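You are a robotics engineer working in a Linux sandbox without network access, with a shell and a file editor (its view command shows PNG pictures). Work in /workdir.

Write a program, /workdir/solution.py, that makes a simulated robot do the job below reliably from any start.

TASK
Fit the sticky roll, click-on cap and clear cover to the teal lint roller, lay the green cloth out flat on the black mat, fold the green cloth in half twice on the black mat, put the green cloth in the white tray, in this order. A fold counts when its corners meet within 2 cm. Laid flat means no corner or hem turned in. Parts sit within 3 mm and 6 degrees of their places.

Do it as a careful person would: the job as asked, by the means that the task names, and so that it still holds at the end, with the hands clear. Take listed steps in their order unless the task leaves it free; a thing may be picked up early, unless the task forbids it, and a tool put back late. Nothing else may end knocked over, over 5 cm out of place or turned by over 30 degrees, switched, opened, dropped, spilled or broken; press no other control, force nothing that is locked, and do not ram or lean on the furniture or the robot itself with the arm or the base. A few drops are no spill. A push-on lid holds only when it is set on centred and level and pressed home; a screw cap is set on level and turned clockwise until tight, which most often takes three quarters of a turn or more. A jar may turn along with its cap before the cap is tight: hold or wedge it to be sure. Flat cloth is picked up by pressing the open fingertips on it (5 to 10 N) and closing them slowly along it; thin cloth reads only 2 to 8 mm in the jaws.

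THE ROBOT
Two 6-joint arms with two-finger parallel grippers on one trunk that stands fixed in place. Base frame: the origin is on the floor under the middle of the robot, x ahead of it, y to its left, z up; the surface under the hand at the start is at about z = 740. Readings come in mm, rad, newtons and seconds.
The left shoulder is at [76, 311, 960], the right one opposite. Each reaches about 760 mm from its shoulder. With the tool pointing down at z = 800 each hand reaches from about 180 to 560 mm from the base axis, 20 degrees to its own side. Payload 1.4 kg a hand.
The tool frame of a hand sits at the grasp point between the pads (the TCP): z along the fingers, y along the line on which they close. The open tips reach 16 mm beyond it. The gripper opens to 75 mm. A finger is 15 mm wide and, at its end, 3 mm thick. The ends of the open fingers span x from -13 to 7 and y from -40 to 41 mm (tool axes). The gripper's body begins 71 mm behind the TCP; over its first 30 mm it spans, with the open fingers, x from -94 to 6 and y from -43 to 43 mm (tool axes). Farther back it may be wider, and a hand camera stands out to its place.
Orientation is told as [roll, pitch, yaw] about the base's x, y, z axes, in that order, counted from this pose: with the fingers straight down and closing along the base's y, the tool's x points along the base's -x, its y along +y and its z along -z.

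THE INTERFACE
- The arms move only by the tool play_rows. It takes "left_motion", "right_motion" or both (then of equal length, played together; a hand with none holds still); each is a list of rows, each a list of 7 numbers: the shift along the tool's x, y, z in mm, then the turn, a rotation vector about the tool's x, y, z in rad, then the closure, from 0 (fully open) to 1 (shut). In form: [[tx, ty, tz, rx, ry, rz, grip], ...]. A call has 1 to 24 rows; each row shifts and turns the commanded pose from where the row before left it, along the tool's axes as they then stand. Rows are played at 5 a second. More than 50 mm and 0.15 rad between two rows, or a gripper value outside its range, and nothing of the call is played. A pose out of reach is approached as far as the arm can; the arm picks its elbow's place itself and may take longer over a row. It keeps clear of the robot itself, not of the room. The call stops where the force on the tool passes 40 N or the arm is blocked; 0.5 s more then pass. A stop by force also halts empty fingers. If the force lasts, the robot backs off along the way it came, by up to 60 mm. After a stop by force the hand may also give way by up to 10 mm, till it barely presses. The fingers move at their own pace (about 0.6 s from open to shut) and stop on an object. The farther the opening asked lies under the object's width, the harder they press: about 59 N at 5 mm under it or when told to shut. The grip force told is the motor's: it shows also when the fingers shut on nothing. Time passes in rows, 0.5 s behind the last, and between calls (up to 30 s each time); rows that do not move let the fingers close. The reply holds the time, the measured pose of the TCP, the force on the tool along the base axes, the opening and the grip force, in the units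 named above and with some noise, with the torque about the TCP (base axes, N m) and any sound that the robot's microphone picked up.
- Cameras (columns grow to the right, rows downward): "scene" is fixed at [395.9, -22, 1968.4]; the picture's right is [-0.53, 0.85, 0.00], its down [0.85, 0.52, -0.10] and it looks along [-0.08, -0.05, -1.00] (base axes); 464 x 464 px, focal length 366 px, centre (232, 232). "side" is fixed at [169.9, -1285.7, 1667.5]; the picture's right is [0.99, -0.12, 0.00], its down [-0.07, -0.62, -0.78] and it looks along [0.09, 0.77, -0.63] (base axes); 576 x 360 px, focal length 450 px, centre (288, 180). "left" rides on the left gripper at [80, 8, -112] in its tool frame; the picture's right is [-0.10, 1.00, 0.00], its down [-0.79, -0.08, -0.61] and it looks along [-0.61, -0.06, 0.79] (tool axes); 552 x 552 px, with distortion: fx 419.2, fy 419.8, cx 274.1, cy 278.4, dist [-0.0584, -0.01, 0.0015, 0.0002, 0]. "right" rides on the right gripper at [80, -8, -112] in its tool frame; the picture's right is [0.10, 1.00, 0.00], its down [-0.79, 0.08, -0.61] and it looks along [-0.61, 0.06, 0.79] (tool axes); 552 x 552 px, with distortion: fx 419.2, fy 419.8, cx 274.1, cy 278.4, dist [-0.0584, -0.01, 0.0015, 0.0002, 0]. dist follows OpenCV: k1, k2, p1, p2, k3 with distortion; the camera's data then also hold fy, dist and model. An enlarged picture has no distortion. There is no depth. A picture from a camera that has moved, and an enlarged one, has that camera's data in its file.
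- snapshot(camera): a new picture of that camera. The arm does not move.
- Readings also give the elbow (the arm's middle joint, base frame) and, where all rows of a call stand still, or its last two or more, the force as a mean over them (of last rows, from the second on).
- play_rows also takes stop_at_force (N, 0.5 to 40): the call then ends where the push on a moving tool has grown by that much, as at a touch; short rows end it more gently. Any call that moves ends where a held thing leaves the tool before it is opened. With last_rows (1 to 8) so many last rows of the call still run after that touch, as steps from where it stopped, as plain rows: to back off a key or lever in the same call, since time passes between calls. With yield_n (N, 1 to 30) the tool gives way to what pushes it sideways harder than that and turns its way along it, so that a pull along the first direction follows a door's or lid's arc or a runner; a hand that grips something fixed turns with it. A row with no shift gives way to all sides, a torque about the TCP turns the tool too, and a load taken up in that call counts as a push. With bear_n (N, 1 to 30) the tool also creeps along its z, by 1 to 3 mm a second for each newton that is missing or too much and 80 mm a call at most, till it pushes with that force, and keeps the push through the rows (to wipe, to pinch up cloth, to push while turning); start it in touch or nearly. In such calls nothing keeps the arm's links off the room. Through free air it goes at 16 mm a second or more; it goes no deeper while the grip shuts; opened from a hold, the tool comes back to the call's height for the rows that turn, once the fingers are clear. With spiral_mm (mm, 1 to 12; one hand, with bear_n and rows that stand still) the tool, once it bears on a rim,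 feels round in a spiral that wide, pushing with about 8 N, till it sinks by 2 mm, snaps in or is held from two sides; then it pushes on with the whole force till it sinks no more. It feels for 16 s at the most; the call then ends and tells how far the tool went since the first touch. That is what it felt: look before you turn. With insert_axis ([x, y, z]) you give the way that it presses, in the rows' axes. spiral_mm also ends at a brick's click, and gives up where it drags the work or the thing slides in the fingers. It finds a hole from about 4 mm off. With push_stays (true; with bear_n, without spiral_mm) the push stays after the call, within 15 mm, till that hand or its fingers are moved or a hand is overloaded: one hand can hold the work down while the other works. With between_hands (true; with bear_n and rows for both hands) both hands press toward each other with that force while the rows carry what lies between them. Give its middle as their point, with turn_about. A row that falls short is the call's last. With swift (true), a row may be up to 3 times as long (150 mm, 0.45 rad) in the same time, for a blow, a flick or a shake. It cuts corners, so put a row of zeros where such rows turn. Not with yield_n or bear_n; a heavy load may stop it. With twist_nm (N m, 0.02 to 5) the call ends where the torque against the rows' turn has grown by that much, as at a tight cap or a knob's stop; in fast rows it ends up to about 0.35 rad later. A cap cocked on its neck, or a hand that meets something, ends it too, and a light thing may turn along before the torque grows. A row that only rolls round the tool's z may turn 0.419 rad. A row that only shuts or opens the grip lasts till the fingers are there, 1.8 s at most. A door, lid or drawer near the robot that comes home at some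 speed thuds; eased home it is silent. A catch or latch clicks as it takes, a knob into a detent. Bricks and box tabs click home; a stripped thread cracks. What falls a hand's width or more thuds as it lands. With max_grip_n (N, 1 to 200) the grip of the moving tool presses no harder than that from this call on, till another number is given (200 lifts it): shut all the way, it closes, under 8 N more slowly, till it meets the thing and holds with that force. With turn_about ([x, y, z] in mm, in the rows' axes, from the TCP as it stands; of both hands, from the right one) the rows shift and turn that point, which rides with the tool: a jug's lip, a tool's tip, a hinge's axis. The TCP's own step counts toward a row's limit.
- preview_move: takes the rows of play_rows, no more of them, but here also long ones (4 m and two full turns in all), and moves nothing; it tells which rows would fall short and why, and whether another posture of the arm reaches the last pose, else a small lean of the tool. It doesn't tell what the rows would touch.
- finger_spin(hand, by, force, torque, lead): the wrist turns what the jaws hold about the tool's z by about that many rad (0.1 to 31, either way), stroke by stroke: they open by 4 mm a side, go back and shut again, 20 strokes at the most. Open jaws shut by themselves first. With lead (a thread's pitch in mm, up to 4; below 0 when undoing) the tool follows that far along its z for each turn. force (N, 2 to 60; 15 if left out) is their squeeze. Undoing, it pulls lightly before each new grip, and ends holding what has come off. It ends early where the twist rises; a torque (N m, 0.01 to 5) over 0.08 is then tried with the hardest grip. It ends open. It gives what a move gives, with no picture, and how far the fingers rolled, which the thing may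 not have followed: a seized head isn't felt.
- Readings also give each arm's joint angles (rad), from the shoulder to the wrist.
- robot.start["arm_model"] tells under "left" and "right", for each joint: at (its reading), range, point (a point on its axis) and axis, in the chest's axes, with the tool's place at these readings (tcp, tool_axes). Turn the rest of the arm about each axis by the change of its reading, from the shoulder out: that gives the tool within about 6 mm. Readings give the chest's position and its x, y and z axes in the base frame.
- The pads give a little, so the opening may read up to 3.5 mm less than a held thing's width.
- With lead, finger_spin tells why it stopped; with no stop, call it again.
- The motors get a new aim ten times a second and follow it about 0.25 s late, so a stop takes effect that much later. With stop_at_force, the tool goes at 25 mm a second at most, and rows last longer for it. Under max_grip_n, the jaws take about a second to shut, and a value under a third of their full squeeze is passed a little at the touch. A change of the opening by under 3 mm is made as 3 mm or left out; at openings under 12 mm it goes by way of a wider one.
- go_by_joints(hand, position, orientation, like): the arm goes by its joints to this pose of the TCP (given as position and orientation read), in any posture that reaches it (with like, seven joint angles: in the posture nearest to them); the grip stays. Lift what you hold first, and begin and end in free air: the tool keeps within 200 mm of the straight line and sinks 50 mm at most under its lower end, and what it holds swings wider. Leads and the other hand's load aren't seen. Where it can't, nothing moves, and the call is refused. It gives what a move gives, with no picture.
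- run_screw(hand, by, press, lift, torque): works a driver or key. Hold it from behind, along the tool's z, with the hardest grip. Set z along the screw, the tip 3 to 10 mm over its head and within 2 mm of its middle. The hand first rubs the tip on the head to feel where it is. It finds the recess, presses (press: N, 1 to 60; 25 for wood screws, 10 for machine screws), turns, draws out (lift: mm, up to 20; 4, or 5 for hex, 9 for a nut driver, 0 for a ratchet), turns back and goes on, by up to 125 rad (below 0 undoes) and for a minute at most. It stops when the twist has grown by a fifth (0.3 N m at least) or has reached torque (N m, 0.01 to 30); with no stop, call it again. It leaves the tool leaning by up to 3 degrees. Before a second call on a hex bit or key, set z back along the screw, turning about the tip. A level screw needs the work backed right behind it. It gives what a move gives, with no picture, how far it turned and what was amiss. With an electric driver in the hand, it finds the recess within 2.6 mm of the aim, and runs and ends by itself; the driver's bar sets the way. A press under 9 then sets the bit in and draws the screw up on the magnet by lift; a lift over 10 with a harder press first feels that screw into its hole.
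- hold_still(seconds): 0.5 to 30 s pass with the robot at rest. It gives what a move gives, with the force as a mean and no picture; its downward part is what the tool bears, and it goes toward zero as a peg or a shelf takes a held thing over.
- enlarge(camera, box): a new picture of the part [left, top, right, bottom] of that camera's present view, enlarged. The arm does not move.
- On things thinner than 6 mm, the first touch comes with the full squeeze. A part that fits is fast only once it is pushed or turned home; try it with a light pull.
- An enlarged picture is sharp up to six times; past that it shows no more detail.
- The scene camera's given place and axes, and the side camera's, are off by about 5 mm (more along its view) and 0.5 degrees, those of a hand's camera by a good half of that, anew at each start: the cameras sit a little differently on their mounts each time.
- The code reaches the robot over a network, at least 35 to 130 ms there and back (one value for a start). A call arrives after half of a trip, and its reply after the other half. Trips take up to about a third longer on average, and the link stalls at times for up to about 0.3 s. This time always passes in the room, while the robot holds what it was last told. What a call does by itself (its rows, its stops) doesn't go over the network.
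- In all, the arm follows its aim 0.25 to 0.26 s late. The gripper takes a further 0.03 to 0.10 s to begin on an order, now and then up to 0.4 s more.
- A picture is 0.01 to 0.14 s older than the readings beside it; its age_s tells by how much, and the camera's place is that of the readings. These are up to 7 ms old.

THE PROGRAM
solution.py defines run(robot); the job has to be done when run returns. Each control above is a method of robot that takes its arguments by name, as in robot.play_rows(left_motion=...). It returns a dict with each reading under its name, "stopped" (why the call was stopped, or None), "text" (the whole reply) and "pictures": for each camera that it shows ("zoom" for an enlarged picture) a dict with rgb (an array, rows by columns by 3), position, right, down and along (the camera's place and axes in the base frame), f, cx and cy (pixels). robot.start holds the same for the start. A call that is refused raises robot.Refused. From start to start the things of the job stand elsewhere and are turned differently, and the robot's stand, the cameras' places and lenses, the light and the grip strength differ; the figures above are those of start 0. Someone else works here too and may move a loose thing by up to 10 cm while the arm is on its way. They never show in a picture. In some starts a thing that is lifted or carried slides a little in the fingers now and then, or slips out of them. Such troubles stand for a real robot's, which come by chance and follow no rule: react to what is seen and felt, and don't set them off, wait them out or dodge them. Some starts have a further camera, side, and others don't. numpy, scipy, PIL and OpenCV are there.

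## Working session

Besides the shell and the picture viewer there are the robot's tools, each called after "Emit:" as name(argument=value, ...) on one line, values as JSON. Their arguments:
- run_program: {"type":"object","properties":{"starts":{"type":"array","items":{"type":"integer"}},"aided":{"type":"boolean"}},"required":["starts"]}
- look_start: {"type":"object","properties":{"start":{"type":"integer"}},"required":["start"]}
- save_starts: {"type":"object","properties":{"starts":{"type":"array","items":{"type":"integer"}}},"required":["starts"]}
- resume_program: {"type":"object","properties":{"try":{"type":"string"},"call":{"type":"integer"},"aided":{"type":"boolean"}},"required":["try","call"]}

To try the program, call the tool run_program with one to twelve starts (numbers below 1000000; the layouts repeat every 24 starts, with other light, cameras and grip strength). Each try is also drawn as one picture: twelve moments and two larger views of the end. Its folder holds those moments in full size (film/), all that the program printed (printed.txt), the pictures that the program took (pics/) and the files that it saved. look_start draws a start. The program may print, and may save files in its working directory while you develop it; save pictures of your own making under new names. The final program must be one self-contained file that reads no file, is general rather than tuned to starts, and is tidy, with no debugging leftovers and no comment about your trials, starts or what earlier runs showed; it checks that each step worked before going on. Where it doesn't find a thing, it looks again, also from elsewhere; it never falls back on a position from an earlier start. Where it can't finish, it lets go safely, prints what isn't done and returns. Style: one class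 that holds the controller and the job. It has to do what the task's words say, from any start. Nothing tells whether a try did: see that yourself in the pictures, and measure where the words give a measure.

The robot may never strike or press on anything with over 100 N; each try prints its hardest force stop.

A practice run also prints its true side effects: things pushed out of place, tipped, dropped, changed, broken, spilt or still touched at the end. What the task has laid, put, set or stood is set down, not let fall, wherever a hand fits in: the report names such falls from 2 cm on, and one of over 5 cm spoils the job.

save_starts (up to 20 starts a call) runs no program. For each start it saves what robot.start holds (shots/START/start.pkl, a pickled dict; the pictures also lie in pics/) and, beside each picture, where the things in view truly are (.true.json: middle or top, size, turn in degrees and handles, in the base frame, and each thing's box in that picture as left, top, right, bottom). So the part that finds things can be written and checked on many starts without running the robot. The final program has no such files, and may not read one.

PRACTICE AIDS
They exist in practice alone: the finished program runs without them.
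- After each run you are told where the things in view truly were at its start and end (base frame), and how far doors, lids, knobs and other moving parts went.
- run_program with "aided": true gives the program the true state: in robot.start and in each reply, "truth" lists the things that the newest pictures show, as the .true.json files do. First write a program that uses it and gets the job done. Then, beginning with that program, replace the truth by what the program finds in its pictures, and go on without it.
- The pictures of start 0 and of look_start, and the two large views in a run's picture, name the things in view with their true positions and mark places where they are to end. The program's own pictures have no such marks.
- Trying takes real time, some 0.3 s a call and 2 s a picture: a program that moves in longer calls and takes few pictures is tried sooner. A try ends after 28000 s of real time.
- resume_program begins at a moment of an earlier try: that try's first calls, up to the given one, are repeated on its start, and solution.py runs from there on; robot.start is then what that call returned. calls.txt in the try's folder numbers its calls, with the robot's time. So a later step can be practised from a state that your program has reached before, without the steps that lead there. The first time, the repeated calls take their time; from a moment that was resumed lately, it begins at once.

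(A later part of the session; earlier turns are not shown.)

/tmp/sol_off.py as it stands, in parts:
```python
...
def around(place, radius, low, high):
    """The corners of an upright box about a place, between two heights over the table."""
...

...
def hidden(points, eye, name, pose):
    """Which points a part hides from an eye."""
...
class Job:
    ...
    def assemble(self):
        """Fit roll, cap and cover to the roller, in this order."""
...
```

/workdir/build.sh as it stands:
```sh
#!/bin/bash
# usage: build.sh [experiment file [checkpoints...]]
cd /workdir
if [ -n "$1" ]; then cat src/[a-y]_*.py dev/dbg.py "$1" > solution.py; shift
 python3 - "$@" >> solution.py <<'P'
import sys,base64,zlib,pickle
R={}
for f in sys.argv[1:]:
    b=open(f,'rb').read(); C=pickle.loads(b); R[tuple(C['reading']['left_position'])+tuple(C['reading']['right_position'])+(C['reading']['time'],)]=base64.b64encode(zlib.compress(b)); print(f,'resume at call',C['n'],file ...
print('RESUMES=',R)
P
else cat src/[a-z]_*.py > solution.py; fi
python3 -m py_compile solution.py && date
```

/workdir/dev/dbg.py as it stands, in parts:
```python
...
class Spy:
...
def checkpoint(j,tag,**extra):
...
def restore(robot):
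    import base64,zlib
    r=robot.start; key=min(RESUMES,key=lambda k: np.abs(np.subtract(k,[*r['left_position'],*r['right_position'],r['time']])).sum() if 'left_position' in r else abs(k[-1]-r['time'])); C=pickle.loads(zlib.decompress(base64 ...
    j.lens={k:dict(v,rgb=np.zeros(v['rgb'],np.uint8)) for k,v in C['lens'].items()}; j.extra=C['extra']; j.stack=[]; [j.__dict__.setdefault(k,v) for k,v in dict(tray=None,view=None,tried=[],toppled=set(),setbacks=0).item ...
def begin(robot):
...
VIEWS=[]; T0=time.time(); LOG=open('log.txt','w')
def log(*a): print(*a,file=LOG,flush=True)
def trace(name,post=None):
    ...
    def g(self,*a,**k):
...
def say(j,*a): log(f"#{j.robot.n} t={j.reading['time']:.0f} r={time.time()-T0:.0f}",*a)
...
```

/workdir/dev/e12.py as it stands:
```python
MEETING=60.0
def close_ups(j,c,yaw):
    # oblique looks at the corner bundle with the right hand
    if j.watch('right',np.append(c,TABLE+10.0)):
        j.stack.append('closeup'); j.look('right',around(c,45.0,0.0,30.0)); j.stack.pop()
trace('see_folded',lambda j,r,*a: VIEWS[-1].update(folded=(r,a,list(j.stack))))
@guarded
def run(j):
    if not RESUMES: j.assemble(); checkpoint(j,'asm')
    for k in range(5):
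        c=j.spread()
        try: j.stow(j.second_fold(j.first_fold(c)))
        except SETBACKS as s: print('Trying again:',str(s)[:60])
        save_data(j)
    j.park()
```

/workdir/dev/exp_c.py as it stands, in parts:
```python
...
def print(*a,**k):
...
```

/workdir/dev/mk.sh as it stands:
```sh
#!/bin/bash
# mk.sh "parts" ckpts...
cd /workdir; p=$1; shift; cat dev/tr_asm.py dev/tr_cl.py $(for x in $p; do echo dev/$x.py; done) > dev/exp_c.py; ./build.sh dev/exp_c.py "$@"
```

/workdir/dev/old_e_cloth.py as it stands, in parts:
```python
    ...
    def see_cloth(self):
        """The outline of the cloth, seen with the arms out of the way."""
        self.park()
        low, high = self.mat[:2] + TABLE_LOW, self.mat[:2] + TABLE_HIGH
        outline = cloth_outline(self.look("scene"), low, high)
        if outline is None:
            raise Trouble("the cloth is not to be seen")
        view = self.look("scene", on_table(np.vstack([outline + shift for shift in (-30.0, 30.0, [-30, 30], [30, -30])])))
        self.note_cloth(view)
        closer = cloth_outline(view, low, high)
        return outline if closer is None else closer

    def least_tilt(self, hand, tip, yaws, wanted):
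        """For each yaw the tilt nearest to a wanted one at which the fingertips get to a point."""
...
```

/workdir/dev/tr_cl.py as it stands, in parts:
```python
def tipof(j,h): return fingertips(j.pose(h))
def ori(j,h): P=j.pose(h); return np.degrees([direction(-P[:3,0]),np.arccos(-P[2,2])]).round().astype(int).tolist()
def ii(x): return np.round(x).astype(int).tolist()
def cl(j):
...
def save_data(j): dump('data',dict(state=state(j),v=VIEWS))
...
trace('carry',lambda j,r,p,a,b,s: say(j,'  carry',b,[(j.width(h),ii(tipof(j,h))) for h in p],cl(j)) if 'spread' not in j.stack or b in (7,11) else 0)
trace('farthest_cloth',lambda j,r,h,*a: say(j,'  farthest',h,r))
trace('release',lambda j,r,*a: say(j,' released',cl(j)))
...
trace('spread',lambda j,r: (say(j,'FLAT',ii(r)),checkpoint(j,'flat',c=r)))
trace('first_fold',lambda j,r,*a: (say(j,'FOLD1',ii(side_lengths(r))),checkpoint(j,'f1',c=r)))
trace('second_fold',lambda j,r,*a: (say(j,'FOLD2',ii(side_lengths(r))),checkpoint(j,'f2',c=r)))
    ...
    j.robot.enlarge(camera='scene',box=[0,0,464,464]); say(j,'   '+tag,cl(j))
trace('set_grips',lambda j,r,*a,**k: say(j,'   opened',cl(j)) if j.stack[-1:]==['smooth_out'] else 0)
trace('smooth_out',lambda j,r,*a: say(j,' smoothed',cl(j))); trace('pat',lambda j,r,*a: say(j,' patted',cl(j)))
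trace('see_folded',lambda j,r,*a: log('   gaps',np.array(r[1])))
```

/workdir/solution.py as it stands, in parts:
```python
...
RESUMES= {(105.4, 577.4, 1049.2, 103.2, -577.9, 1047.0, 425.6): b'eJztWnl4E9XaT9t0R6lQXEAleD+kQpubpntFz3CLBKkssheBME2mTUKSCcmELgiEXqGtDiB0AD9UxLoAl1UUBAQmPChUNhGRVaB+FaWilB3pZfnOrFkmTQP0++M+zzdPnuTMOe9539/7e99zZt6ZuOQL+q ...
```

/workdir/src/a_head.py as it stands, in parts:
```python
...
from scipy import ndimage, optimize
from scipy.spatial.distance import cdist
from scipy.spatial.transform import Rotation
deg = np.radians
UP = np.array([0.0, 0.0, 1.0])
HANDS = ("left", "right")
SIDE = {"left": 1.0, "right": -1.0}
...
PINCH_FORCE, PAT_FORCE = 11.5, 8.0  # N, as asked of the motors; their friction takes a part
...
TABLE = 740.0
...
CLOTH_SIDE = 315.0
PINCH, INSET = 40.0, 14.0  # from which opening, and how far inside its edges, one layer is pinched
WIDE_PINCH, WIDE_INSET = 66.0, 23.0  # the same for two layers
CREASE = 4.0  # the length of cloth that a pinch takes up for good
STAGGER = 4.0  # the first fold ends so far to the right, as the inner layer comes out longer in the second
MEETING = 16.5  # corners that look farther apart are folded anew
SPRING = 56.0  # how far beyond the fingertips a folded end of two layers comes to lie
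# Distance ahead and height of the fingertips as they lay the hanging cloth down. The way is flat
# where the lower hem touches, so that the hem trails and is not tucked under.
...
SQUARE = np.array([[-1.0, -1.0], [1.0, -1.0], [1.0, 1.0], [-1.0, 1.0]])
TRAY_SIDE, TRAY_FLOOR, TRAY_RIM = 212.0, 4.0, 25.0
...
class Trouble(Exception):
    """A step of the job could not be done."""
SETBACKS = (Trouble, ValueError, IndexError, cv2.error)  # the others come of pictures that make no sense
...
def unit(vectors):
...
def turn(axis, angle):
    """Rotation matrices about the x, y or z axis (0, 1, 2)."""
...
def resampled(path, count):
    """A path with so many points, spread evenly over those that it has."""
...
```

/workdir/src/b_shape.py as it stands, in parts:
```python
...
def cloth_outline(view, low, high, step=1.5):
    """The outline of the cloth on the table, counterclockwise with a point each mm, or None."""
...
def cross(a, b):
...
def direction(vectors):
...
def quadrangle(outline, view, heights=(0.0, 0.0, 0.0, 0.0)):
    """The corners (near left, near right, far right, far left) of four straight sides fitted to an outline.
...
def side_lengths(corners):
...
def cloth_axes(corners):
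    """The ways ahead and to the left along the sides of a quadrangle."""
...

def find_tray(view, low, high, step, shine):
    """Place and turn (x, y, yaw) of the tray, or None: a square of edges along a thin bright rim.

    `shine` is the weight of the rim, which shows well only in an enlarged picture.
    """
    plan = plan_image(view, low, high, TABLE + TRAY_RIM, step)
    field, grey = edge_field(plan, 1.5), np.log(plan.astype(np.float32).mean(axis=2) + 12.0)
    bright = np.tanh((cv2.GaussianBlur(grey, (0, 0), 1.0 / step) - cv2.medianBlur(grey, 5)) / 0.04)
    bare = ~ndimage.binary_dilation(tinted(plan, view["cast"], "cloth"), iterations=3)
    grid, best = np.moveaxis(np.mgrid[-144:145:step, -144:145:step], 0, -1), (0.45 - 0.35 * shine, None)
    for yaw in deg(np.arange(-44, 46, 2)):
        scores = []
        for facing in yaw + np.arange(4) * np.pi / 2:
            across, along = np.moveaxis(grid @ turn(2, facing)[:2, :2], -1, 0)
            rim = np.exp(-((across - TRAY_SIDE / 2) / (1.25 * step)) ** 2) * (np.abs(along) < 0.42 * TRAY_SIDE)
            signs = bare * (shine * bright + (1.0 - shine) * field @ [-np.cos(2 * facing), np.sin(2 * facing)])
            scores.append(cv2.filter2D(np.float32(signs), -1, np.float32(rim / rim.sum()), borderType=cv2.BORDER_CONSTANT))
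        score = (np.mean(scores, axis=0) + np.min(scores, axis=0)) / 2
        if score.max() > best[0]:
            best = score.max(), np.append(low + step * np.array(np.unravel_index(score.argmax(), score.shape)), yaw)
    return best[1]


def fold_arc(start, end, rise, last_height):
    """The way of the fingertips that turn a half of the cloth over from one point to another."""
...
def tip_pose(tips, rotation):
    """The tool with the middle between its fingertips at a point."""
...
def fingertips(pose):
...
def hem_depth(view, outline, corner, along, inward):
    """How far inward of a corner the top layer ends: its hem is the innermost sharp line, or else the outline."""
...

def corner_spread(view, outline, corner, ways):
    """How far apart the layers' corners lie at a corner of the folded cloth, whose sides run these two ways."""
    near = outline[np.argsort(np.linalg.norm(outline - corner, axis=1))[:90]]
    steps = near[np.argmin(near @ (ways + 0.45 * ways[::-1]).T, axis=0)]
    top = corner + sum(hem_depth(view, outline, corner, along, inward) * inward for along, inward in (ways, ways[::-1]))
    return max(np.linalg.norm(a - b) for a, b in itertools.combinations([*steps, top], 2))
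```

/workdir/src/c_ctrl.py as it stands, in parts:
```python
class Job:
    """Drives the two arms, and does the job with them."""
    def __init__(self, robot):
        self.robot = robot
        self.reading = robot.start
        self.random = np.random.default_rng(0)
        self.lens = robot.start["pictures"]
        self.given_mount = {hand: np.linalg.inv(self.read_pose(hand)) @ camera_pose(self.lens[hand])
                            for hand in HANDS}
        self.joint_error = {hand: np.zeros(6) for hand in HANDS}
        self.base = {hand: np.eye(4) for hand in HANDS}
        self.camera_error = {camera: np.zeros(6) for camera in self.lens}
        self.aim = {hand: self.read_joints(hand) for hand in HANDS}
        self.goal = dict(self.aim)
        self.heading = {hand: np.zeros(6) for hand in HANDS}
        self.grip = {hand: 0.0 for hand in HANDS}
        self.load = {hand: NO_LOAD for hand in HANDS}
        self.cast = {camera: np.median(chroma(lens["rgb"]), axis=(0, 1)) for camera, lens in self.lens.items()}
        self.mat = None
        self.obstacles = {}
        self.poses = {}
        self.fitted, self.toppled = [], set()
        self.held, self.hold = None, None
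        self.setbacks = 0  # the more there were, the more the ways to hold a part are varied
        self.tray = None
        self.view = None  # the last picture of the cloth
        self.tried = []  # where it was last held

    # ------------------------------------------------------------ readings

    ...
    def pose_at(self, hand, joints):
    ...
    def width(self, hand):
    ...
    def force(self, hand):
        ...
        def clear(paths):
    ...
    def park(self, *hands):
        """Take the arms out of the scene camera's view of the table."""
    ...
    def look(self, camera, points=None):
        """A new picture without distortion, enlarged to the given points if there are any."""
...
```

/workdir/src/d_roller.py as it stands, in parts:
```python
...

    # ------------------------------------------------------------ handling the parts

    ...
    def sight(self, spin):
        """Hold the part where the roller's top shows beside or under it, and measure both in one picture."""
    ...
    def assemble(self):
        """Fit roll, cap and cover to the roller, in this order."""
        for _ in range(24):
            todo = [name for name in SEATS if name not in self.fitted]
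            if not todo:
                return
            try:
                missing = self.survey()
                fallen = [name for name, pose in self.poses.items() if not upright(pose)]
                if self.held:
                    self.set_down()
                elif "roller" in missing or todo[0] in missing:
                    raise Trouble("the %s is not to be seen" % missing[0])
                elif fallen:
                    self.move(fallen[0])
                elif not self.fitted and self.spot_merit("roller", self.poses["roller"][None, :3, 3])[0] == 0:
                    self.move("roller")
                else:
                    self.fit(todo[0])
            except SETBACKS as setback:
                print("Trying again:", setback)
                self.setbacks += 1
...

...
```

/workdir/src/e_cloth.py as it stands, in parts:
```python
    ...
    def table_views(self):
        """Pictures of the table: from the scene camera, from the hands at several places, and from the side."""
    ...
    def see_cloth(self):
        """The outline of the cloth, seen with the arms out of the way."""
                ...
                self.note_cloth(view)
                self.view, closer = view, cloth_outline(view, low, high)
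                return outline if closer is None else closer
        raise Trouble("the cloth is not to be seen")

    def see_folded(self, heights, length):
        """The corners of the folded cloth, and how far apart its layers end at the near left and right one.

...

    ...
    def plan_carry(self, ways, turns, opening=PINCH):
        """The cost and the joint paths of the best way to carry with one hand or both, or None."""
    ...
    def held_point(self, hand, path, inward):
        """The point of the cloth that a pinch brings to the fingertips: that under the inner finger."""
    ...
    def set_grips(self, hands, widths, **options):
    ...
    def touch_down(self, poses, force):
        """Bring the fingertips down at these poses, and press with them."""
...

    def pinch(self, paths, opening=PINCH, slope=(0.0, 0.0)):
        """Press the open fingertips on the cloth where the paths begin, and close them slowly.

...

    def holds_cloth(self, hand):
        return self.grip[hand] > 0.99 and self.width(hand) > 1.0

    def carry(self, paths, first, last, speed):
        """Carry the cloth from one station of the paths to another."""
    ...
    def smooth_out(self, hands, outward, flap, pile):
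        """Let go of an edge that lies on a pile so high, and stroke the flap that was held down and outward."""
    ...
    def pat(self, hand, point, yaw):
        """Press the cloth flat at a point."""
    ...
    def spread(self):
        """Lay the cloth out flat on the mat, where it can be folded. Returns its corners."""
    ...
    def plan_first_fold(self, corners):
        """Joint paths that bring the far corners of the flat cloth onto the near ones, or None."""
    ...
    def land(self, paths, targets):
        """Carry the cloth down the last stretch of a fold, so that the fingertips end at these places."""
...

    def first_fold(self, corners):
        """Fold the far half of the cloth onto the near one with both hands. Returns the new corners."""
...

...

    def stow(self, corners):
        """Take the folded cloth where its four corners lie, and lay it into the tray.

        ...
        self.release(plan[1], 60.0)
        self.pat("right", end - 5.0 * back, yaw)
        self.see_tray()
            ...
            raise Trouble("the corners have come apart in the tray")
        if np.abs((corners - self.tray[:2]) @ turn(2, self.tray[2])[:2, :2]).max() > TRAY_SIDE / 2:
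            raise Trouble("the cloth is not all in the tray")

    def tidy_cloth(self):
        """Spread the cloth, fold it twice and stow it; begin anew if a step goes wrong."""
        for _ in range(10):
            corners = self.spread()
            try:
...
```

```bash
cd /workdir && cp -r src dev/bak3 && python3 - <<'E'
def sub(f,a,b):
    s=open(f).read(); assert s.count(a)==1,(f,a,s.count(a)); open(f,'w').write(s.replace(a,b))
def between(f,a,b,new):
    s=open(f).read(); i=s.index(a); j=s.index(b,i) if b else len(s); open(f,'w').write(s[:i]+new+s[j:])
H,B,C,E='src/a_head.py','src/b_shape.py','src/c_ctrl.py','src/e_cloth.py'
sub(H,"import cdist","import cdist, pdist")
sub(H,"STAGGER = 4.0 ","STAGGER = 5.0 ")
between(H,"MEETING = 16.5","# Distance ahead","""MEETING = np.linspace(13.0, 17.0, 14)  # for each attempt: corners that look farther apart are folded anew
SPRING = 58.0  # about how far beyond the fingertips a folded end of two layers comes to lie
RETRY_SLOPES = (0.0, 0.04, -0.03)  # how much lower the outer fingertip goes after each pinch that missed
""")
between(B,"def corner_spread",None,'''def layer_corners(view, outline, corner, ways):
    """Where layers are seen to end at a corner of the folded cloth, measured along the two ways of its sides."""
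    near = outline[np.argsort(np.linalg.norm(outline - corner, axis=1))[:90]]
    steps = near[np.argmin(near @ (ways + 0.45 * ways[::-1]).T, axis=0)]
    top = [hem_depth(view, outline, corner, along, inward) for inward, along in (ways, ways[::-1])]
    return np.vstack([(steps - corner) @ ways.T, top])


''')
sub(C,"        self.tried = []  # where it was last held\n","        self.tried = []  # where it was last held\n        self.misses = {hand: 0 for hand in HANDS}  # pinches in a row that came up empty\n")
between(E,"    def see_folded","    # ------------------------------------------------------------ handling",'''    def see_folded(self, heights, length, hidden, tolerance):
        """Check that the folded cloth is as long as given, half its side deep, and that its layers meet.

        `hidden` names the corners to check, near left (0) or right (1), with the places where lower layers
        were last seen to end. Returns the corners, and how far inside those checked the layers end at most.
        """
        outline = self.see_cloth()
        corners, stray = quadrangle(outline, self.view, heights)
        if stray > 14.0 or np.abs(side_lengths(corners) - [length, CLOTH_SIDE / 2 - 3.0] * 2).max() > 18.0:
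            raise Trouble("the cloth is not neatly folded")
        lags = []
        for index, places in hidden.items():
            ways = cloth_axes(corners) * [[1], [2 * index - 1]]
            lower = np.maximum((np.reshape(places, (-1, 2)) - corners[index]) @ ways.T, 0.0)
            ends = np.vstack([layer_corners(self.view, outline, corners[index], ways), lower])
            if pdist(ends).max() > tolerance:
                raise Trouble("the corners of the cloth lie %.0f mm apart" % pdist(ends).max())
            lags.append(ends[2:].max(axis=0).clip(0.0))
        return corners, lags

    def see_tray(self):
        """Find the tray within the right arm's reach, and keep clear of its rim."""
        for view in self.table_views():
            rough = find_tray(view, np.array([170.0, -900.0]), (760.0, 100.0), 4.0, 0.0)
            guess = self.tray if rough is None else rough
            if guess is None:
                continue
            view = self.look(view["camera"], around(guess, 155.0, 0.0, TRAY_RIM))
            closer = find_tray(view, guess[:2] - 160.0, guess[:2] + 160.0, 2.0, 0.7)
            if closer is not None or rough is not None:
                self.tray = rough if closer is None else closer
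                rim = resampled(np.vstack([SQUARE, SQUARE[0]]), 49) * TRAY_SIDE / 2 @ turn(2, self.tray[2])[:2, :2].T
                self.obstacles["tray"] = [(*point, 3.0, TABLE + TRAY_RIM) for point in self.tray[:2] + rim]
                return
        raise Trouble("the tray is not to be seen")

    def see_lower_half(self, hand, near):
        """The outline of the cloth near a place, as the hand that is folding it sees it."""
        outline = cloth_outline(self.look(hand), near - 150.0, near + 150.0, 1.0)
        if outline is None:
            raise Trouble("the lower half of the cloth is not to be seen")
        return outline

''')
between(E,"    def pinch(","    def holds_cloth",'''    def pinch(self, paths, opening=PINCH, slope=0.0):
        """Press the open fingertips on the cloth where the paths begin, and close them slowly.

        They slope down toward the cloth's edge by so much, so that one reaches the table beside a pile of layers.
        """
        middle, poses = np.mean(self.obstacles["cloth"], axis=0)[:2], {}
        for hand, path in paths.items():
            pose = self.pose_at(hand, path[0])
            outward = pose[:3, 1] * np.sign(pose[:2, 1] @ (pose[:2, 3] - middle))
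            lean = (slope + RETRY_SLOPES[self.misses[hand] % len(RETRY_SLOPES)]) * np.cross(UP, outward)
            poses[hand] = tip_pose(fingertips(pose), Rotation.from_rotvec(lean).as_matrix() @ pose[:3, :3])
        self.set_grips(paths, [opening], max_grip_n=200)
        self.touch_down(poses, PINCH_FORCE)
        self.set_grips(paths, [0.0], max_grip_n=50)
        self.misses.update({hand: 0 if self.holds_cloth(hand) else self.misses[hand] + 1 for hand in paths})
        if not all(self.holds_cloth(hand) for hand in paths):
            raise Trouble("the fingers missed the cloth")

''')
between(E,"    def first_fold","    def stow",'''    def first_fold(self, corners, tolerance):
        """Fold the far half of the cloth onto the near one with both hands. Returns what `see_folded` tells."""
        paths, axes = self.plan_first_fold(corners), cloth_axes(corners)
        held = np.array([axes @ (self.held_point(hand, paths[hand], -axes[0]) - corners[far]) for hand, far in zip(HANDS, (3, 2))])
        self.pinch(paths)
        tips = np.array([fingertips(self.pose(hand))[:2] for hand in HANDS])
        self.carry(paths, 0, 4, 120.0)
        lower = np.array([farthest(self.see_lower_half(hand, corner), corner, SIDE[hand] * axes[1] - axes[0])
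                          for hand, corner in zip(HANDS, corners)])
        if abs(np.linalg.norm(lower[0] - lower[1]) - CLOTH_SIDE) > 20.0:
            raise Trouble("the lower half of the cloth does not lie flat")
        leftward = unit(lower[0] - lower[1])
        ahead = leftward[::-1] * [1, -1]
        flaps = (CLOTH_SIDE - (tips - lower) @ ahead - held[:, 0]) / 2 - CREASE
        sideways = held[:, 1].mean() - STAGGER + np.array([1, -1]) * (np.linalg.norm(tips[0] - tips[1]) / 2 + 2.0)
        self.land(paths, dict(zip(HANDS, lower.mean(axis=0) + np.outer(flaps, ahead) + np.outer(sideways, leftward))))
        self.smooth_out(paths, -ahead, flaps.mean(), 6.0)
        self.tried = lower + CLOTH_SIDE / 2 * ahead
        return self.see_folded((3.0, 5.0, 12.0, 5.0), CLOTH_SIDE + 4.0, dict(enumerate(lower - 4.0 * ahead)), tolerance)

    def second_fold(self, corners, lags, tolerance):
        """Fold the left half of the cloth onto the right one. Returns the new corners.

        The pinch drags and turns the lower half a little; what it gathers of it makes the flap longer.
        """
        ahead, leftward = axes = cloth_axes(corners)
        start, end = (corners[near] + 0.45 * (corners[far] - corners[near]) for near, far in ((0, 3), (1, 2)))
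        way, yaw = fold_arc(start - WIDE_INSET * leftward, end + SPRING * leftward, 1.1, 16.0), direction(ahead)
        plan = self.plan_carry({"right": way}, {"right": np.array([[yaw, yaw, 0.0]])}, WIDE_PINCH)
        if plan is None:
            raise Trouble("the folded cloth is out of reach")
        self.pinch(plan[1], WIDE_PINCH, 0.045)
        held = axes @ (fingertips(self.pose("right"))[:2] - corners[0])
        self.carry(plan[1], 0, 4, 120.0)
        slant, drag = right_edge((self.see_lower_half("right", end) - corners[1]) @ axes.T)
        lower = corners[1] + [120.0 * slant - 1.0, drag + 1.5] @ axes
        flap = SPRING + 14.5 + drag + 0.7 * held[1]
        self.land(plan[1], {"right": lower + [held[0] + 2.0 + (lags[1][0] - lags[0][0]) / 2, flap] @ axes})
        self.smooth_out(plan[1], -leftward, flap - 12.0, 12.0)
        self.pat("right", lower + 20.0 * (ahead + leftward), yaw + deg(50))
        return self.see_folded((4.0, 5.0, 16.0, 16.0), CLOTH_SIDE / 2, {1: [lower, lower + lags[1] @ axes]}, tolerance)[0]

''')
sub(E,"    def stow(self, corners):","    def stow(self, corners, tolerance):")
between(E,'        self.pat("right", end - 5.0','        if np.abs((corners - self.tray','''        for ahead, leftward in ((-5.0, 42.0), (14.0, 14.0), (-4.0, -4.0)):
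            self.pat("right", end + turn(2, self.tray[2])[:2, :2] @ [ahead, leftward], yaw)
        self.see_tray()
        corners = self.see_folded((10.0, 10.0, 18.0, 18.0), CLOTH_SIDE / 2, {1: []}, tolerance)[0]
''')
between(E,"        for _ in range(10):\n            corners = self.spread()","            except SETBACKS",'''        for tolerance in MEETING:
            corners = self.spread()
            try:
                corners, lags = self.first_fold(corners, tolerance + 2.0)
                return self.stow(self.second_fold(corners, lags, tolerance), tolerance + 2.5)
''')
sub(B,"def find_tray(",'''def farthest(outline, near, way):
    """The point of an outline that lies farthest along a way, and not far aside of a place."""
    return outline[np.argmax(outline @ way - 0.2 * np.abs(cross(way, outline - near)))]


def right_edge(outline):
    """Slope and place of the right edge of an outline given from its near right corner, which may be out of sight."""
    lengths = np.arange(30.0, 131.0, 2.0)
    edge = np.array([outline[np.abs(outline[:, 0] - length) < 1.0, 1].min() for length in lengths])
    return np.polyfit(lengths, edge, 1)[0], edge[:15].mean()


def find_tray(''')
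E
tail -5 src/b_shape.py | cat -A | tail -4; head -3 src/c_ctrl.py; grep -n "cloth" src/d_roller.py | head -20; grep -n "def forget" -A6 src/*.py
```

```text
    top = [hem_depth(view, outline, corner, along, inward) for inward, along in (ways, ways[::-1])]$
    return np.vstack([(steps - corner) @ ways.T, top])$
$
$
class Job:
    """Drives the two arms, and does the job with them."""

93:        """Find the parts that rest on the table, and the cloth. Returns the names of missing parts."""
101:                    self.note_cloth(view)
274:        for ignore in [(), ("cloth",)] + [("cloth", other) for other in others] + [("cloth", *others)]:
447:    def note_cloth(self, view):
448:        """Keep clear of the cloth, which may be heaped up toward its middle."""
451:        patches = blobs(tinted(plan, view["cast"], "cloth"), 100)
454:            self.obstacles["cloth"] = [(*(low + 5 * step * index), 15.0, TABLE + min(20.0 + 1.2 * inward[tuple(index)], 70.0))
src/d_roller.py:21:    def forget(self, name):
src/d_roller.py-22-        self.poses.pop(name, None)
src/d_roller.py-23-        self.obstacles.pop(name, None)
src/d_roller.py-24-
src/d_roller.py-25-    def measure(self, view, name, pose, reach, bare=False):
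src/d_roller.py-26-        """The pose of a resting part near a given one, and the share of its outline that is seen there.
src/d_roller.py-27-
```

```bash
cd /workdir && python3 - <<'E'
def sub(f,a,b):
    s=open(f).read(); assert s.count(a)==1,(f,a,s.count(a)); open(f,'w').write(s.replace(a,b))
H,B,C,E='src/a_head.py','src/b_shape.py','src/c_ctrl.py','src/e_cloth.py'
sub(E,"""                self.view, closer = view, cloth_outline(view, low, high)
                return outline if closer is None else closer
""","""                closer = cloth_outline(view, low, high)
                self.view, self.outline = view, outline if closer is None else closer
                return self.outline
""")
sub(E,"""middle, poses = np.mean(self.obstacles["cloth"], axis=0)[:2], {}""","""middle, poses = self.outline.mean(axis=0), {}""")
sub(E,"flap = SPRING + 14.5 + drag + 0.7 * held[1]","flap = SPRING + (drag - 13.0) + 0.7 * (held[1] + 39.0)")
sub(E,"flap - 12.0","flap - 10.0")
sub(C,"self.view = None  # the last picture of the cloth","self.view, self.outline = None, None  # the last picture of the cloth, and what it showed")
T='dev/tr_cl.py'
sub(T,"trace('farthest_cloth',lambda j,r,h,*a: say(j,'  farthest',h,r))","trace('see_lower_half')")
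sub(T,"(say(j,'FOLD1',ii(side_lengths(r))),checkpoint(j,'f1',c=r))","(say(j,'FOLD1',ii(side_lengths(r[0])),'lags',ii(r[1])),checkpoint(j,'f1',c=r))")
sub(T,"trace('see_folded',lambda j,r,*a: log('   gaps',np.array(r[1])))","""GAPS=[]; _pdist=pdist
def pdist(x): GAPS.append((_pdist(x).max(),ii(x))); return _pdist(x)
_sf=Job.see_folded
def see_folded(j,*a):
    GAPS.clear()
    try: return _sf(j,*a)
    finally: GAPS and log('   gaps',np.array([g[0] for g in GAPS]),[g[1] for g in GAPS])
Job.see_folded=see_folded; trace('see_folded',lambda j,r,*a: VIEWS[-1].update(folded=(r,a,list(j.stack))))
_sg=Job.set_grips
def set_grips(j,hands,widths,**k):
    if j.stack[-2:-1]==['pinch'] and widths==[0.0]: j.before={h:(ii(tipof(j,h)),ii(j.force(h))) for h in hands}
    _sg(j,hands,widths,**k)
    if j.stack[-2:-1]==['pinch'] and widths==[0.0] and not all(j.holds_cloth(h) for h in hands): say(j,' MISS',j.stack[-3],[(h,j.width(h),j.misses[h],j.before[h],ii(tipof(j,h)),ori(j,h)) for h in hands],cl(j))
Job.set_grips=set_grips
""")
s=open(T).read()
a="trace('set_grips',lambda j,r,*a,**k: say(j,'   opened',cl(j)) if j.stack[-1:]==['smooth_out'] else 0)\n"
open(T,'w').write(s.replace(a,'')+a)
sub('dev/dbg.py',"dict(tray=None,","dict(misses=dict(left=0,right=0),tray=None,")
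open('dev/e12.py','w').write('''@guarded
def run(j):
    if not RESUMES: j.assemble(); checkpoint(j,'asm')
    for k in range(5):
        c=j.spread()
        try: j.stow(j.second_fold(*j.first_fold(c,20.0),60.0),60.0)
        except SETBACKS as s: print('Trying again:',str(s)[:60])
        save_data(j)
    j.park()
''')
E
cat dev/e1.py; sed -n 1,60p dev/ksim.py
```

```text
@guarded
def run(j):
    j.assemble(); checkpoint(j,'asm'); j.tidy_cloth(); j.park()
# planning-only simulation of the assembly with fallen parts
import sys; sys.path.insert(0,'/workdir/dev')
from off import *
import builtins
import off
class Sim(Job):
    def play(s,aims,grips=None,**o):
        for h,p in aims.items():
            s.aim[h]=np.array(p[-1])
            if grips and h in grips: s.grip[h]=float(np.broadcast_to(grips[h],len(p))[-1])
        s.rows+=len(p)
    def true_joints(s,h): return s.goal[h]
    def settle(s,*a): pass
    def wrong_way_round(s,*a): return False
    def width(s,h):
        if h=='left' and s.grip[h]>.99: return s.grip_on(s.want)[0]-1
        return (1-s.grip[h])*75
    def look(s,c,p=None): return dict(camera=c)
    def note_cloth(s,v):
        s.n=getattr(s,"n",0)+1
        if s.n>10: raise KeyboardInterrupt
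    def inspect_held(s,v): pass
    def measure(s,v,n,p,*a,**k): return s.T[n],1.0
    def find(s,v,n,*a):
        if n=="roll" and s.T[n][:3,2]@(arm_base("left")-midpoint(n,s.T[n]))<0: s.T[n]=settled(n,turned_over(n,s.T[n]))
        s.note(n,s.T[n]); return True
    def grasp(s,n,p,h):
        s.want=n; s.acts.append(f'take {n} {np.degrees(np.arctan2(np.hypot(*h[:2,2]),-h[2,2])):.0f}'); Job.grasp(s,n,p,h)
        e=np.abs(s.held_pose()[:3,2:]-p[:3,2:]).max(); assert e<.1,('hold',e)
    def let_go(s):
        if s.held:
            s.T[s.held]=settled(s.held,s.held_pose()); s.acts.append(f'put {np.degrees(np.arccos(np.clip(s.held_pose()[2,2],-1,1))):.0f}')
        Job.let_go(s)
    def press_home(s): s.acts.append('FIT'); s.held=None; Job.let_go(s); return True
    def height_on_roller(s,n): return 0.0
    def route(s,h,g,m,i):
        t=time.time(); p=Job.route(s,h,g,m,i); s.tmax=max(s.tmax,time.time()-t)
        if s.held: z=forward(h,p)[:,2,3]; s.over=max(s.over,z.max()-max(z[0],z[-1]))
        return p
def make(f,s):
    C=pickle.load(open(f,'rb')); r=types.SimpleNamespace(start=pickle.load(open(f'/workdir/shots/{s%24}/start.pkl','rb')))
    j=Sim(r); j.__dict__.update(C['state']); j.reading=C['reading']; j.acts=[]; j.rows=0; j.tmax=0; j.over=0; j.poses={}
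    j.T={n:settled(n,standing(on_table(tomine(j,C['T'],C['T'][NAMES[n]]['centre'])))) for n in NAMES}
    j.obstacles={'cloth':j.obstacles['cloth']}
    for n,p in j.T.items(): j.note(n,p)
    return j
def cks():
    d={}
    for s,f in runs('*/ck_cal.pkl'): d[s%24]=f
    return sorted(d.items())
def go(j,tag):
    said=[]; off.__dict__["print"]=lambda *a: said.append(str(a[-1]))
    t=time.time(); ok=True
    try: j.assemble()
    except (Trouble,KeyboardInterrupt) as e: ok=False
    del off.__dict__["print"]
    print('OK  ' if ok else 'FAIL',tag,'|',', '.join(j.acts[:24]),'|',sorted(set(said)),f'rows {j.rows} cpu {time.time()-t:.0f} route {j.tmax:.1f} over {j.over:.0f}',flush=True); return ok
if __name__=='__main__':
    if sys.argv[1]=='plain':
        for s,f in cks(): go(make(f,s),s)
```

```bash
cd /workdir && cat > dev/e15.py <<'E'
@guarded
def run(j):
    c,l=j.see_folded((3.0, 5.0, 12.0, 5.0), CLOTH_SIDE + 4.0, {0:[],1:[]}, 60.0)
    j.stow(j.second_fold(c,l,60.0),60.0); j.park()
E
dev/mk.sh e15 runs/061_start0/ck_see235.pkl runs/061_start21/ck_see327.pkl
```

```text
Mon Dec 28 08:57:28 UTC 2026runs/061_start0/ck_see235.pkl resume at call 235
runs/061_start21/ck_see327.pkl resume at call 327
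```

Emit:
resume_program(try="061_start0", call=235, aided=true)

```text
start 0: the program ran to its end; ended at 499 s after 61 calls; force stops 0; side effects: none; picture: runs/081_start0/film.png
truly, at the start (base frame, mm): teal lint roller middle [488.0, 79.0, 832.0], turned -100.0 degrees; sticky roll middle [644.0, 99.0, 790.0], turned -118.0 degrees; clear cover middle [478.0, 184.0, 800.0], turned -87.0 degrees; click-on cap middle [652.0, 204.0, 746.0], turned 73.0 degrees; green cloth middle [329.0, 167.0, 762.0], its own corners [[237.0, 199.0, 747.0], [329.0, 122.0, 741.0], [275.0, 91.0, 776.0], [427.0, 289.0, 746.0]], 23% lying open; black mat top [475.0, -205.0, 740.0], turned -90.0 degrees; cloth tray top [385.0, -585.0, 744.0], turned -90.0 degrees
truly, at the end (base frame, mm): teal lint roller middle [483.0, 439.0, 832.0], turned -54.0 degrees; clear cover middle [484.0, 440.0, 874.0], turned -50.0 degrees; green cloth middle [382.0, -599.0, 758.0], its own corners [[306.0, -670.0, 747.0], [308.0, -672.0, 750.0], [305.0, -677.0, 754.0], [298.0, -661.0, 757.0]], 24% lying open; black mat top [475.0, -205.0, 740.0], turned -90.0 degrees; cloth tray top [385.0, -585.0, 744.0], turned -90.0 degrees; white tray middle [385.0, -585.0, 752.0], turned -90.0 degrees
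```

```bash
cd /workdir && cat runs/081_start0/log.txt runs/081_start0/printed.txt | cut -c1-220
```

```text
#237 t=386 r=2 SEE A=49.4 sides [315, 155, 320, 156] stray 4.6 [[266, -289, 748], [267, -287, 754], [264, 23, 752], [266, 28, 746]] open 0.49 top 761
   gaps [6. 2.] [[[0, 4], [4, 0], [0, 5]], [[-1, -2], [0, -3], [-1, -2]]]
#243 t=400 r=17  pinch ['second_fold'] [('r', 5.7, [331, -10, 740], [0, 6])] [[267, -280, 748], [268, -278, 753], [280, 27, 747], [292, 28, 742]] open 0.46 top 771
#244 t=404 r=26   carry 4 [(5.7, [335, -196, 791])] [[267, -277, 748], [268, -275, 753], [280, -163, 799], [302, -154, 786]] open 0.26 top 820
#246 t=406 r=32   carry 5 [(5.7, [330, -219, 756])] [[267, -281, 747], [268, -278, 753], [269, -196, 767], [294, -178, 755]] open 0.25 top 788
#247 t=407 r=34  targets {'right': [331, -221]}
#248 t=408 r=37    opened [[267, -281, 747], [267, -278, 752], [261, -244, 785], [271, -206, 786]] open 0.25 top 789
#251 t=413 r=45  smoothed [[266, -281, 744], [266, -278, 748], [265, -280, 755], [263, -269, 754]] open 0.25 top 776
#257 t=423 r=55  patted [[266, -281, 743], [266, -279, 748], [265, -280, 754], [263, -269, 754]] open 0.25 top 776
#260 t=428 r=59 SEE A=25.4 sides [161, 160, 158, 160] stray 4.5 [[266, -281, 743], [266, -279, 748], [265, -280, 754], [263, -269, 754]] open 0.25 top 776
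   gaps [12.3] [[[3, 2], [5, 0], [1, 12], [2, 7], [2, 7]]]
#260 t=428 r=59 FOLD2 [161, 159, 159, 159]
checkpoint f2 at call 260
#262 t=428 r=66 tray [ -91.4 -377.5] 0.0
#268 t=446 r=84  pinch ['stow'] [('r', 11.0, [289, -271, 738], [45, 4])] [[272, -287, 754], [268, -279, 756], [269, -286, 770], [271, -274, 767]] open 0.21 top 784
#270 t=453 r=98   carry 4 [(11.0, [449, -508, 982])] [[431, -524, 994], [427, -515, 996], [426, -522, 1010], [428, -511, 1007]] open 0.14 top 1024
#271 t=457 r=107   carry 8 [(11.0, [318, -646, 753])] [[301, -663, 767], [298, -655, 770], [298, -662, 783], [300, -651, 781]] open 0.19 top 796
#273 t=465 r=120  released [[297, -661, 760], [297, -660, 763], [297, -667, 772], [295, -655, 774]] open 0.22 top 788
#279 t=473 r=132  patted [[301, -668, 752], [301, -668, 756], [299, -672, 761], [295, -659, 763]] open 0.23 top 782
#285 t=481 r=148  patted [[298, -668, 749], [299, -669, 753], [298, -674, 757], [291, -660, 759]] open 0.24 top 777
#291 t=489 r=159  patted [[298, -669, 747], [300, -671, 750], [297, -676, 754], [290, -660, 757]] open 0.24 top 777
#294 t=493 r=168 tray [ -91.4 -377.5] 0.0
#296 t=493 r=170 SEE A=23.9 sides [146, 154, 159, 162] stray 8.4 [[298, -669, 747], [300, -671, 750], [297, -676, 754], [290, -660, 757]] open 0.24 top 777
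   gaps [17.] [[[-2, 6], [7, -8], [-1, -6]]]
#296 t=493 r=170 STOWED
```

```bash
cd /workdir && dev/mk.sh e12
```

```text
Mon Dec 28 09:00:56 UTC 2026
```

Emit:
run_program(starts=[19,15,16,20], aided=true)

```text
start 19: the program ran to its end; ended at 1666 s after 889 calls; force stops 4, the hardest at 40 N; side effects: none; picture: runs/082_start19/film.png
truly, at the start (base frame, mm): teal lint roller middle [426.0, 319.0, 832.0], turned 33.0 degrees; sticky roll middle [544.0, 327.0, 790.0], turned -109.0 degrees; clear cover middle [674.0, 311.0, 800.0], turned 144.0 degrees; click-on cap middle [441.0, 419.0, 746.0], turned -106.0 degrees; green cloth middle [301.0, 420.0, 765.0], its own corners [[217.0, 467.0, 754.0], [292.0, 383.0, 742.0], [228.0, 372.0, 771.0], [405.0, 535.0, 742.0]], 21% lying open; black mat top [425.0, -5.0, 740.0], turned -90.0 degrees; cloth tray top [335.0, -385.0, 744.0], turned -90.0 degrees
truly, at the end (base frame, mm): teal lint roller middle [287.0, 681.0, 832.0], turned 93.0 degrees; sticky roll middle [287.0, 681.0, 864.0], turned -45.0 degrees; clear cover middle [286.0, 681.0, 874.0], turned -153.0 degrees; click-on cap middle [287.0, 681.0, 921.0], turned -74.0 degrees; green cloth middle [339.0, -9.0, 744.0], its own corners [[272.0, -168.0, 745.0], [257.0, 150.0, 747.0], [246.0, 132.0, 748.0], [276.0, -172.0, 750.0]], 52% lying open; black mat top [425.0, -5.0, 740.0], turned -90.0 degrees; cloth tray top [335.0, -385.0, 744.0], turned -90.0 degrees; white tray middle [335.0, -385.0, 752.0], turned -90.0 degrees
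Trying again: the fingers missed the cloth
Trying again: a hand met something on its way to the cloth
Trying again: the arms were stopped on their way
Trying again: the cloth is not neatly folded
Trying again: the corners of the cloth lie 70 mm apart
Trying again: the cloth could not be carried: stopped in row 4 (left hand): the held thing left the tool; the commanded pose is now the measured one
Trying again: the corners of the cloth lie 22 mm apart

start 15: the program ran to its end; ended at 1847 s after 964 calls; force stops 0; side effects: none; picture: runs/082_start15/film.png
truly, at the start (base frame, mm): teal lint roller middle [750.0, 211.0, 832.0], turned -12.0 degrees; sticky roll middle [511.0, 165.0, 790.0], turned 137.0 degrees; clear cover middle [542.0, 324.0, 800.0], turned -46.0 degrees; click-on cap middle [652.0, 214.0, 746.0], turned -72.0 degrees; green cloth middle [291.0, 315.0, 763.0], its own corners [[249.0, 411.0, 744.0], [279.0, 269.0, 741.0], [243.0, 236.0, 781.0], [379.0, 439.0, 745.0]], 25% lying open; black mat top [425.0, -105.0, 740.0], turned -90.0 degrees; cloth tray top [335.0, -485.0, 744.0], turned -90.0 degrees
truly, at the end (base frame, mm): teal lint roller middle [386.0, 598.0, 832.0], turned 34.0 degrees; sticky roll middle [387.0, 598.0, 864.0], turned -162.0 degrees; clear cover middle [388.0, 599.0, 874.0], turned -6.0 degrees; click-on cap middle [386.0, 598.0, 921.0], turned -21.0 degrees; green cloth middle [331.0, -491.0, 755.0], its own corners [[260.0, -569.0, 756.0], [249.0, -557.0, 750.0], [261.0, -571.0, 747.0], [262.0, -572.0, 751.0]], 25% lying open; black mat top [425.0, -105.0, 740.0], turned -90.0 degrees; cloth tray top [335.0, -486.0, 744.0], turned -90.0 degrees; white tray middle [335.0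, -486.0, 752.0], turned -90.0 degrees
Trying again: the tray is out of reach
Trying again: the cloth could not be carried: stopped in row 5 (right hand): the held thing left the tool; the commanded pose is now the measured one
Trying again: the cloth could not be carried: stopped in row 5 (left hand): the held thing left the tool; the commanded pose is now the measured one
Trying again: no clear way for the left arm

start 16: the program ran to its end; ended at 2338 s after 1162 calls; force stops 0; side effects: none; picture: runs/082_start16/film.png
truly, at the start (base frame, mm): teal lint roller middle [488.0, 141.0, 832.0], turned 3.0 degrees; sticky roll middle [657.0, 150.0, 790.0], turned -42.0 degrees; clear cover middle [671.0, 281.0, 800.0], turned -137.0 degrees; click-on cap middle [501.0, 391.0, 746.0], turned -118.0 degrees; green cloth middle [338.0, 241.0, 763.0], its own corners [[244.0, 267.0, 742.0], [339.0, 198.0, 741.0], [275.0, 181.0, 763.0], [411.0, 377.0, 744.0]], 23% lying open; black mat top [475.0, -155.0, 740.0], turned -90.0 degrees; cloth tray top [385.0, -535.0, 744.0], turned -90.0 degrees
truly, at the end (base frame, mm): teal lint roller middle [418.0, 550.0, 832.0], turned 61.0 degrees; sticky roll middle [418.0, 551.0, 864.0], turned 15.0 degrees; clear cover middle [418.0, 552.0, 874.0], turned -97.0 degrees; click-on cap middle [418.0, 550.0, 921.0], turned -90.0 degrees; green cloth middle [381.0, -540.0, 753.0], its own corners [[309.0, -613.0, 750.0], [308.0, -617.0, 746.0], [296.0, -605.0, 759.0], [308.0, -619.0, 759.0]], 26% lying open; black mat top [475.0, -155.0, 740.0], turned -90.0 degrees; cloth tray top [385.0, -536.0, 744.0], turned -90.0 degrees; white tray middle [385.0, -536.0, 752.0], turned -90.0 degrees
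Trying again: the cloth could not be carried: stopped in row 6 (left hand): the held thing left the tool; the commanded pose is now the measured one
Trying again: the cloth could not be carried: stopped in row 5 (right hand): the held thing left the tool; the commanded pose is now the measured one
Trying again: the cloth could not be carried: stopped in row 5 (right hand): the held thing left the tool; the commanded pose is now the measured one
Trying again: the cloth could not be carried: stopped in row 17 (right hand): the held thing left the tool; the commanded pose is now the measured one
Trying again: the fingers missed the cloth
Trying again: the cloth could not be carried: stopped in row 5 (right hand): the held thing left the tool; the commanded pose is now the measured one

start 20: the program ran to its end; ended at 1761 s after 954 calls; force stops 0; side effects: none; picture: runs/082_start20/film.png
truly, at the start (base frame, mm): teal lint roller middle [533.0, 208.0, 832.0], turned -178.0 degrees; sticky roll middle [474.0, 313.0, 790.0], turned 93.0 degrees; clear cover middle [706.0, 162.0, 800.0], turned 175.0 degrees; click-on cap middle [635.0, 159.0, 746.0], turned 176.0 degrees; green cloth middle [372.0, 304.0, 764.0], its own corners [[293.0, 354.0, 758.0], [364.0, 258.0, 741.0], [325.0, 227.0, 780.0], [457.0, 429.0, 746.0]], 22% lying open; black mat top [475.0, -105.0, 740.0], turned -90.0 degrees; cloth tray top [385.0, -485.0, 744.0], turned -90.0 degrees
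truly, at the end (base frame, mm): teal lint roller middle [399.0, 576.0, 832.0], turned -125.0 degrees; sticky roll middle [399.0, 576.0, 864.0], turned 140.0 degrees; clear cover middle [399.0, 575.0, 874.0], turned -129.0 degrees; click-on cap middle [399.0, 576.0, 921.0], turned -144.0 degrees; green cloth middle [389.0, -490.0, 755.0], its own corners [[304.0, -561.0, 754.0], [302.0, -555.0, 755.0], [308.0, -556.0, 749.0], [318.0, -566.0, 750.0]], 26% lying open; black mat top [475.0, -105.0, 740.0], turned -90.0 degrees; cloth tray top [386.0, -486.0, 744.0], turned -90.0 degrees; white tray middle [386.0, -486.0, 752.0], turned -90.0 degrees
Trying again: the fingers missed the cloth
Trying again: the cloth is not neatly folded
```

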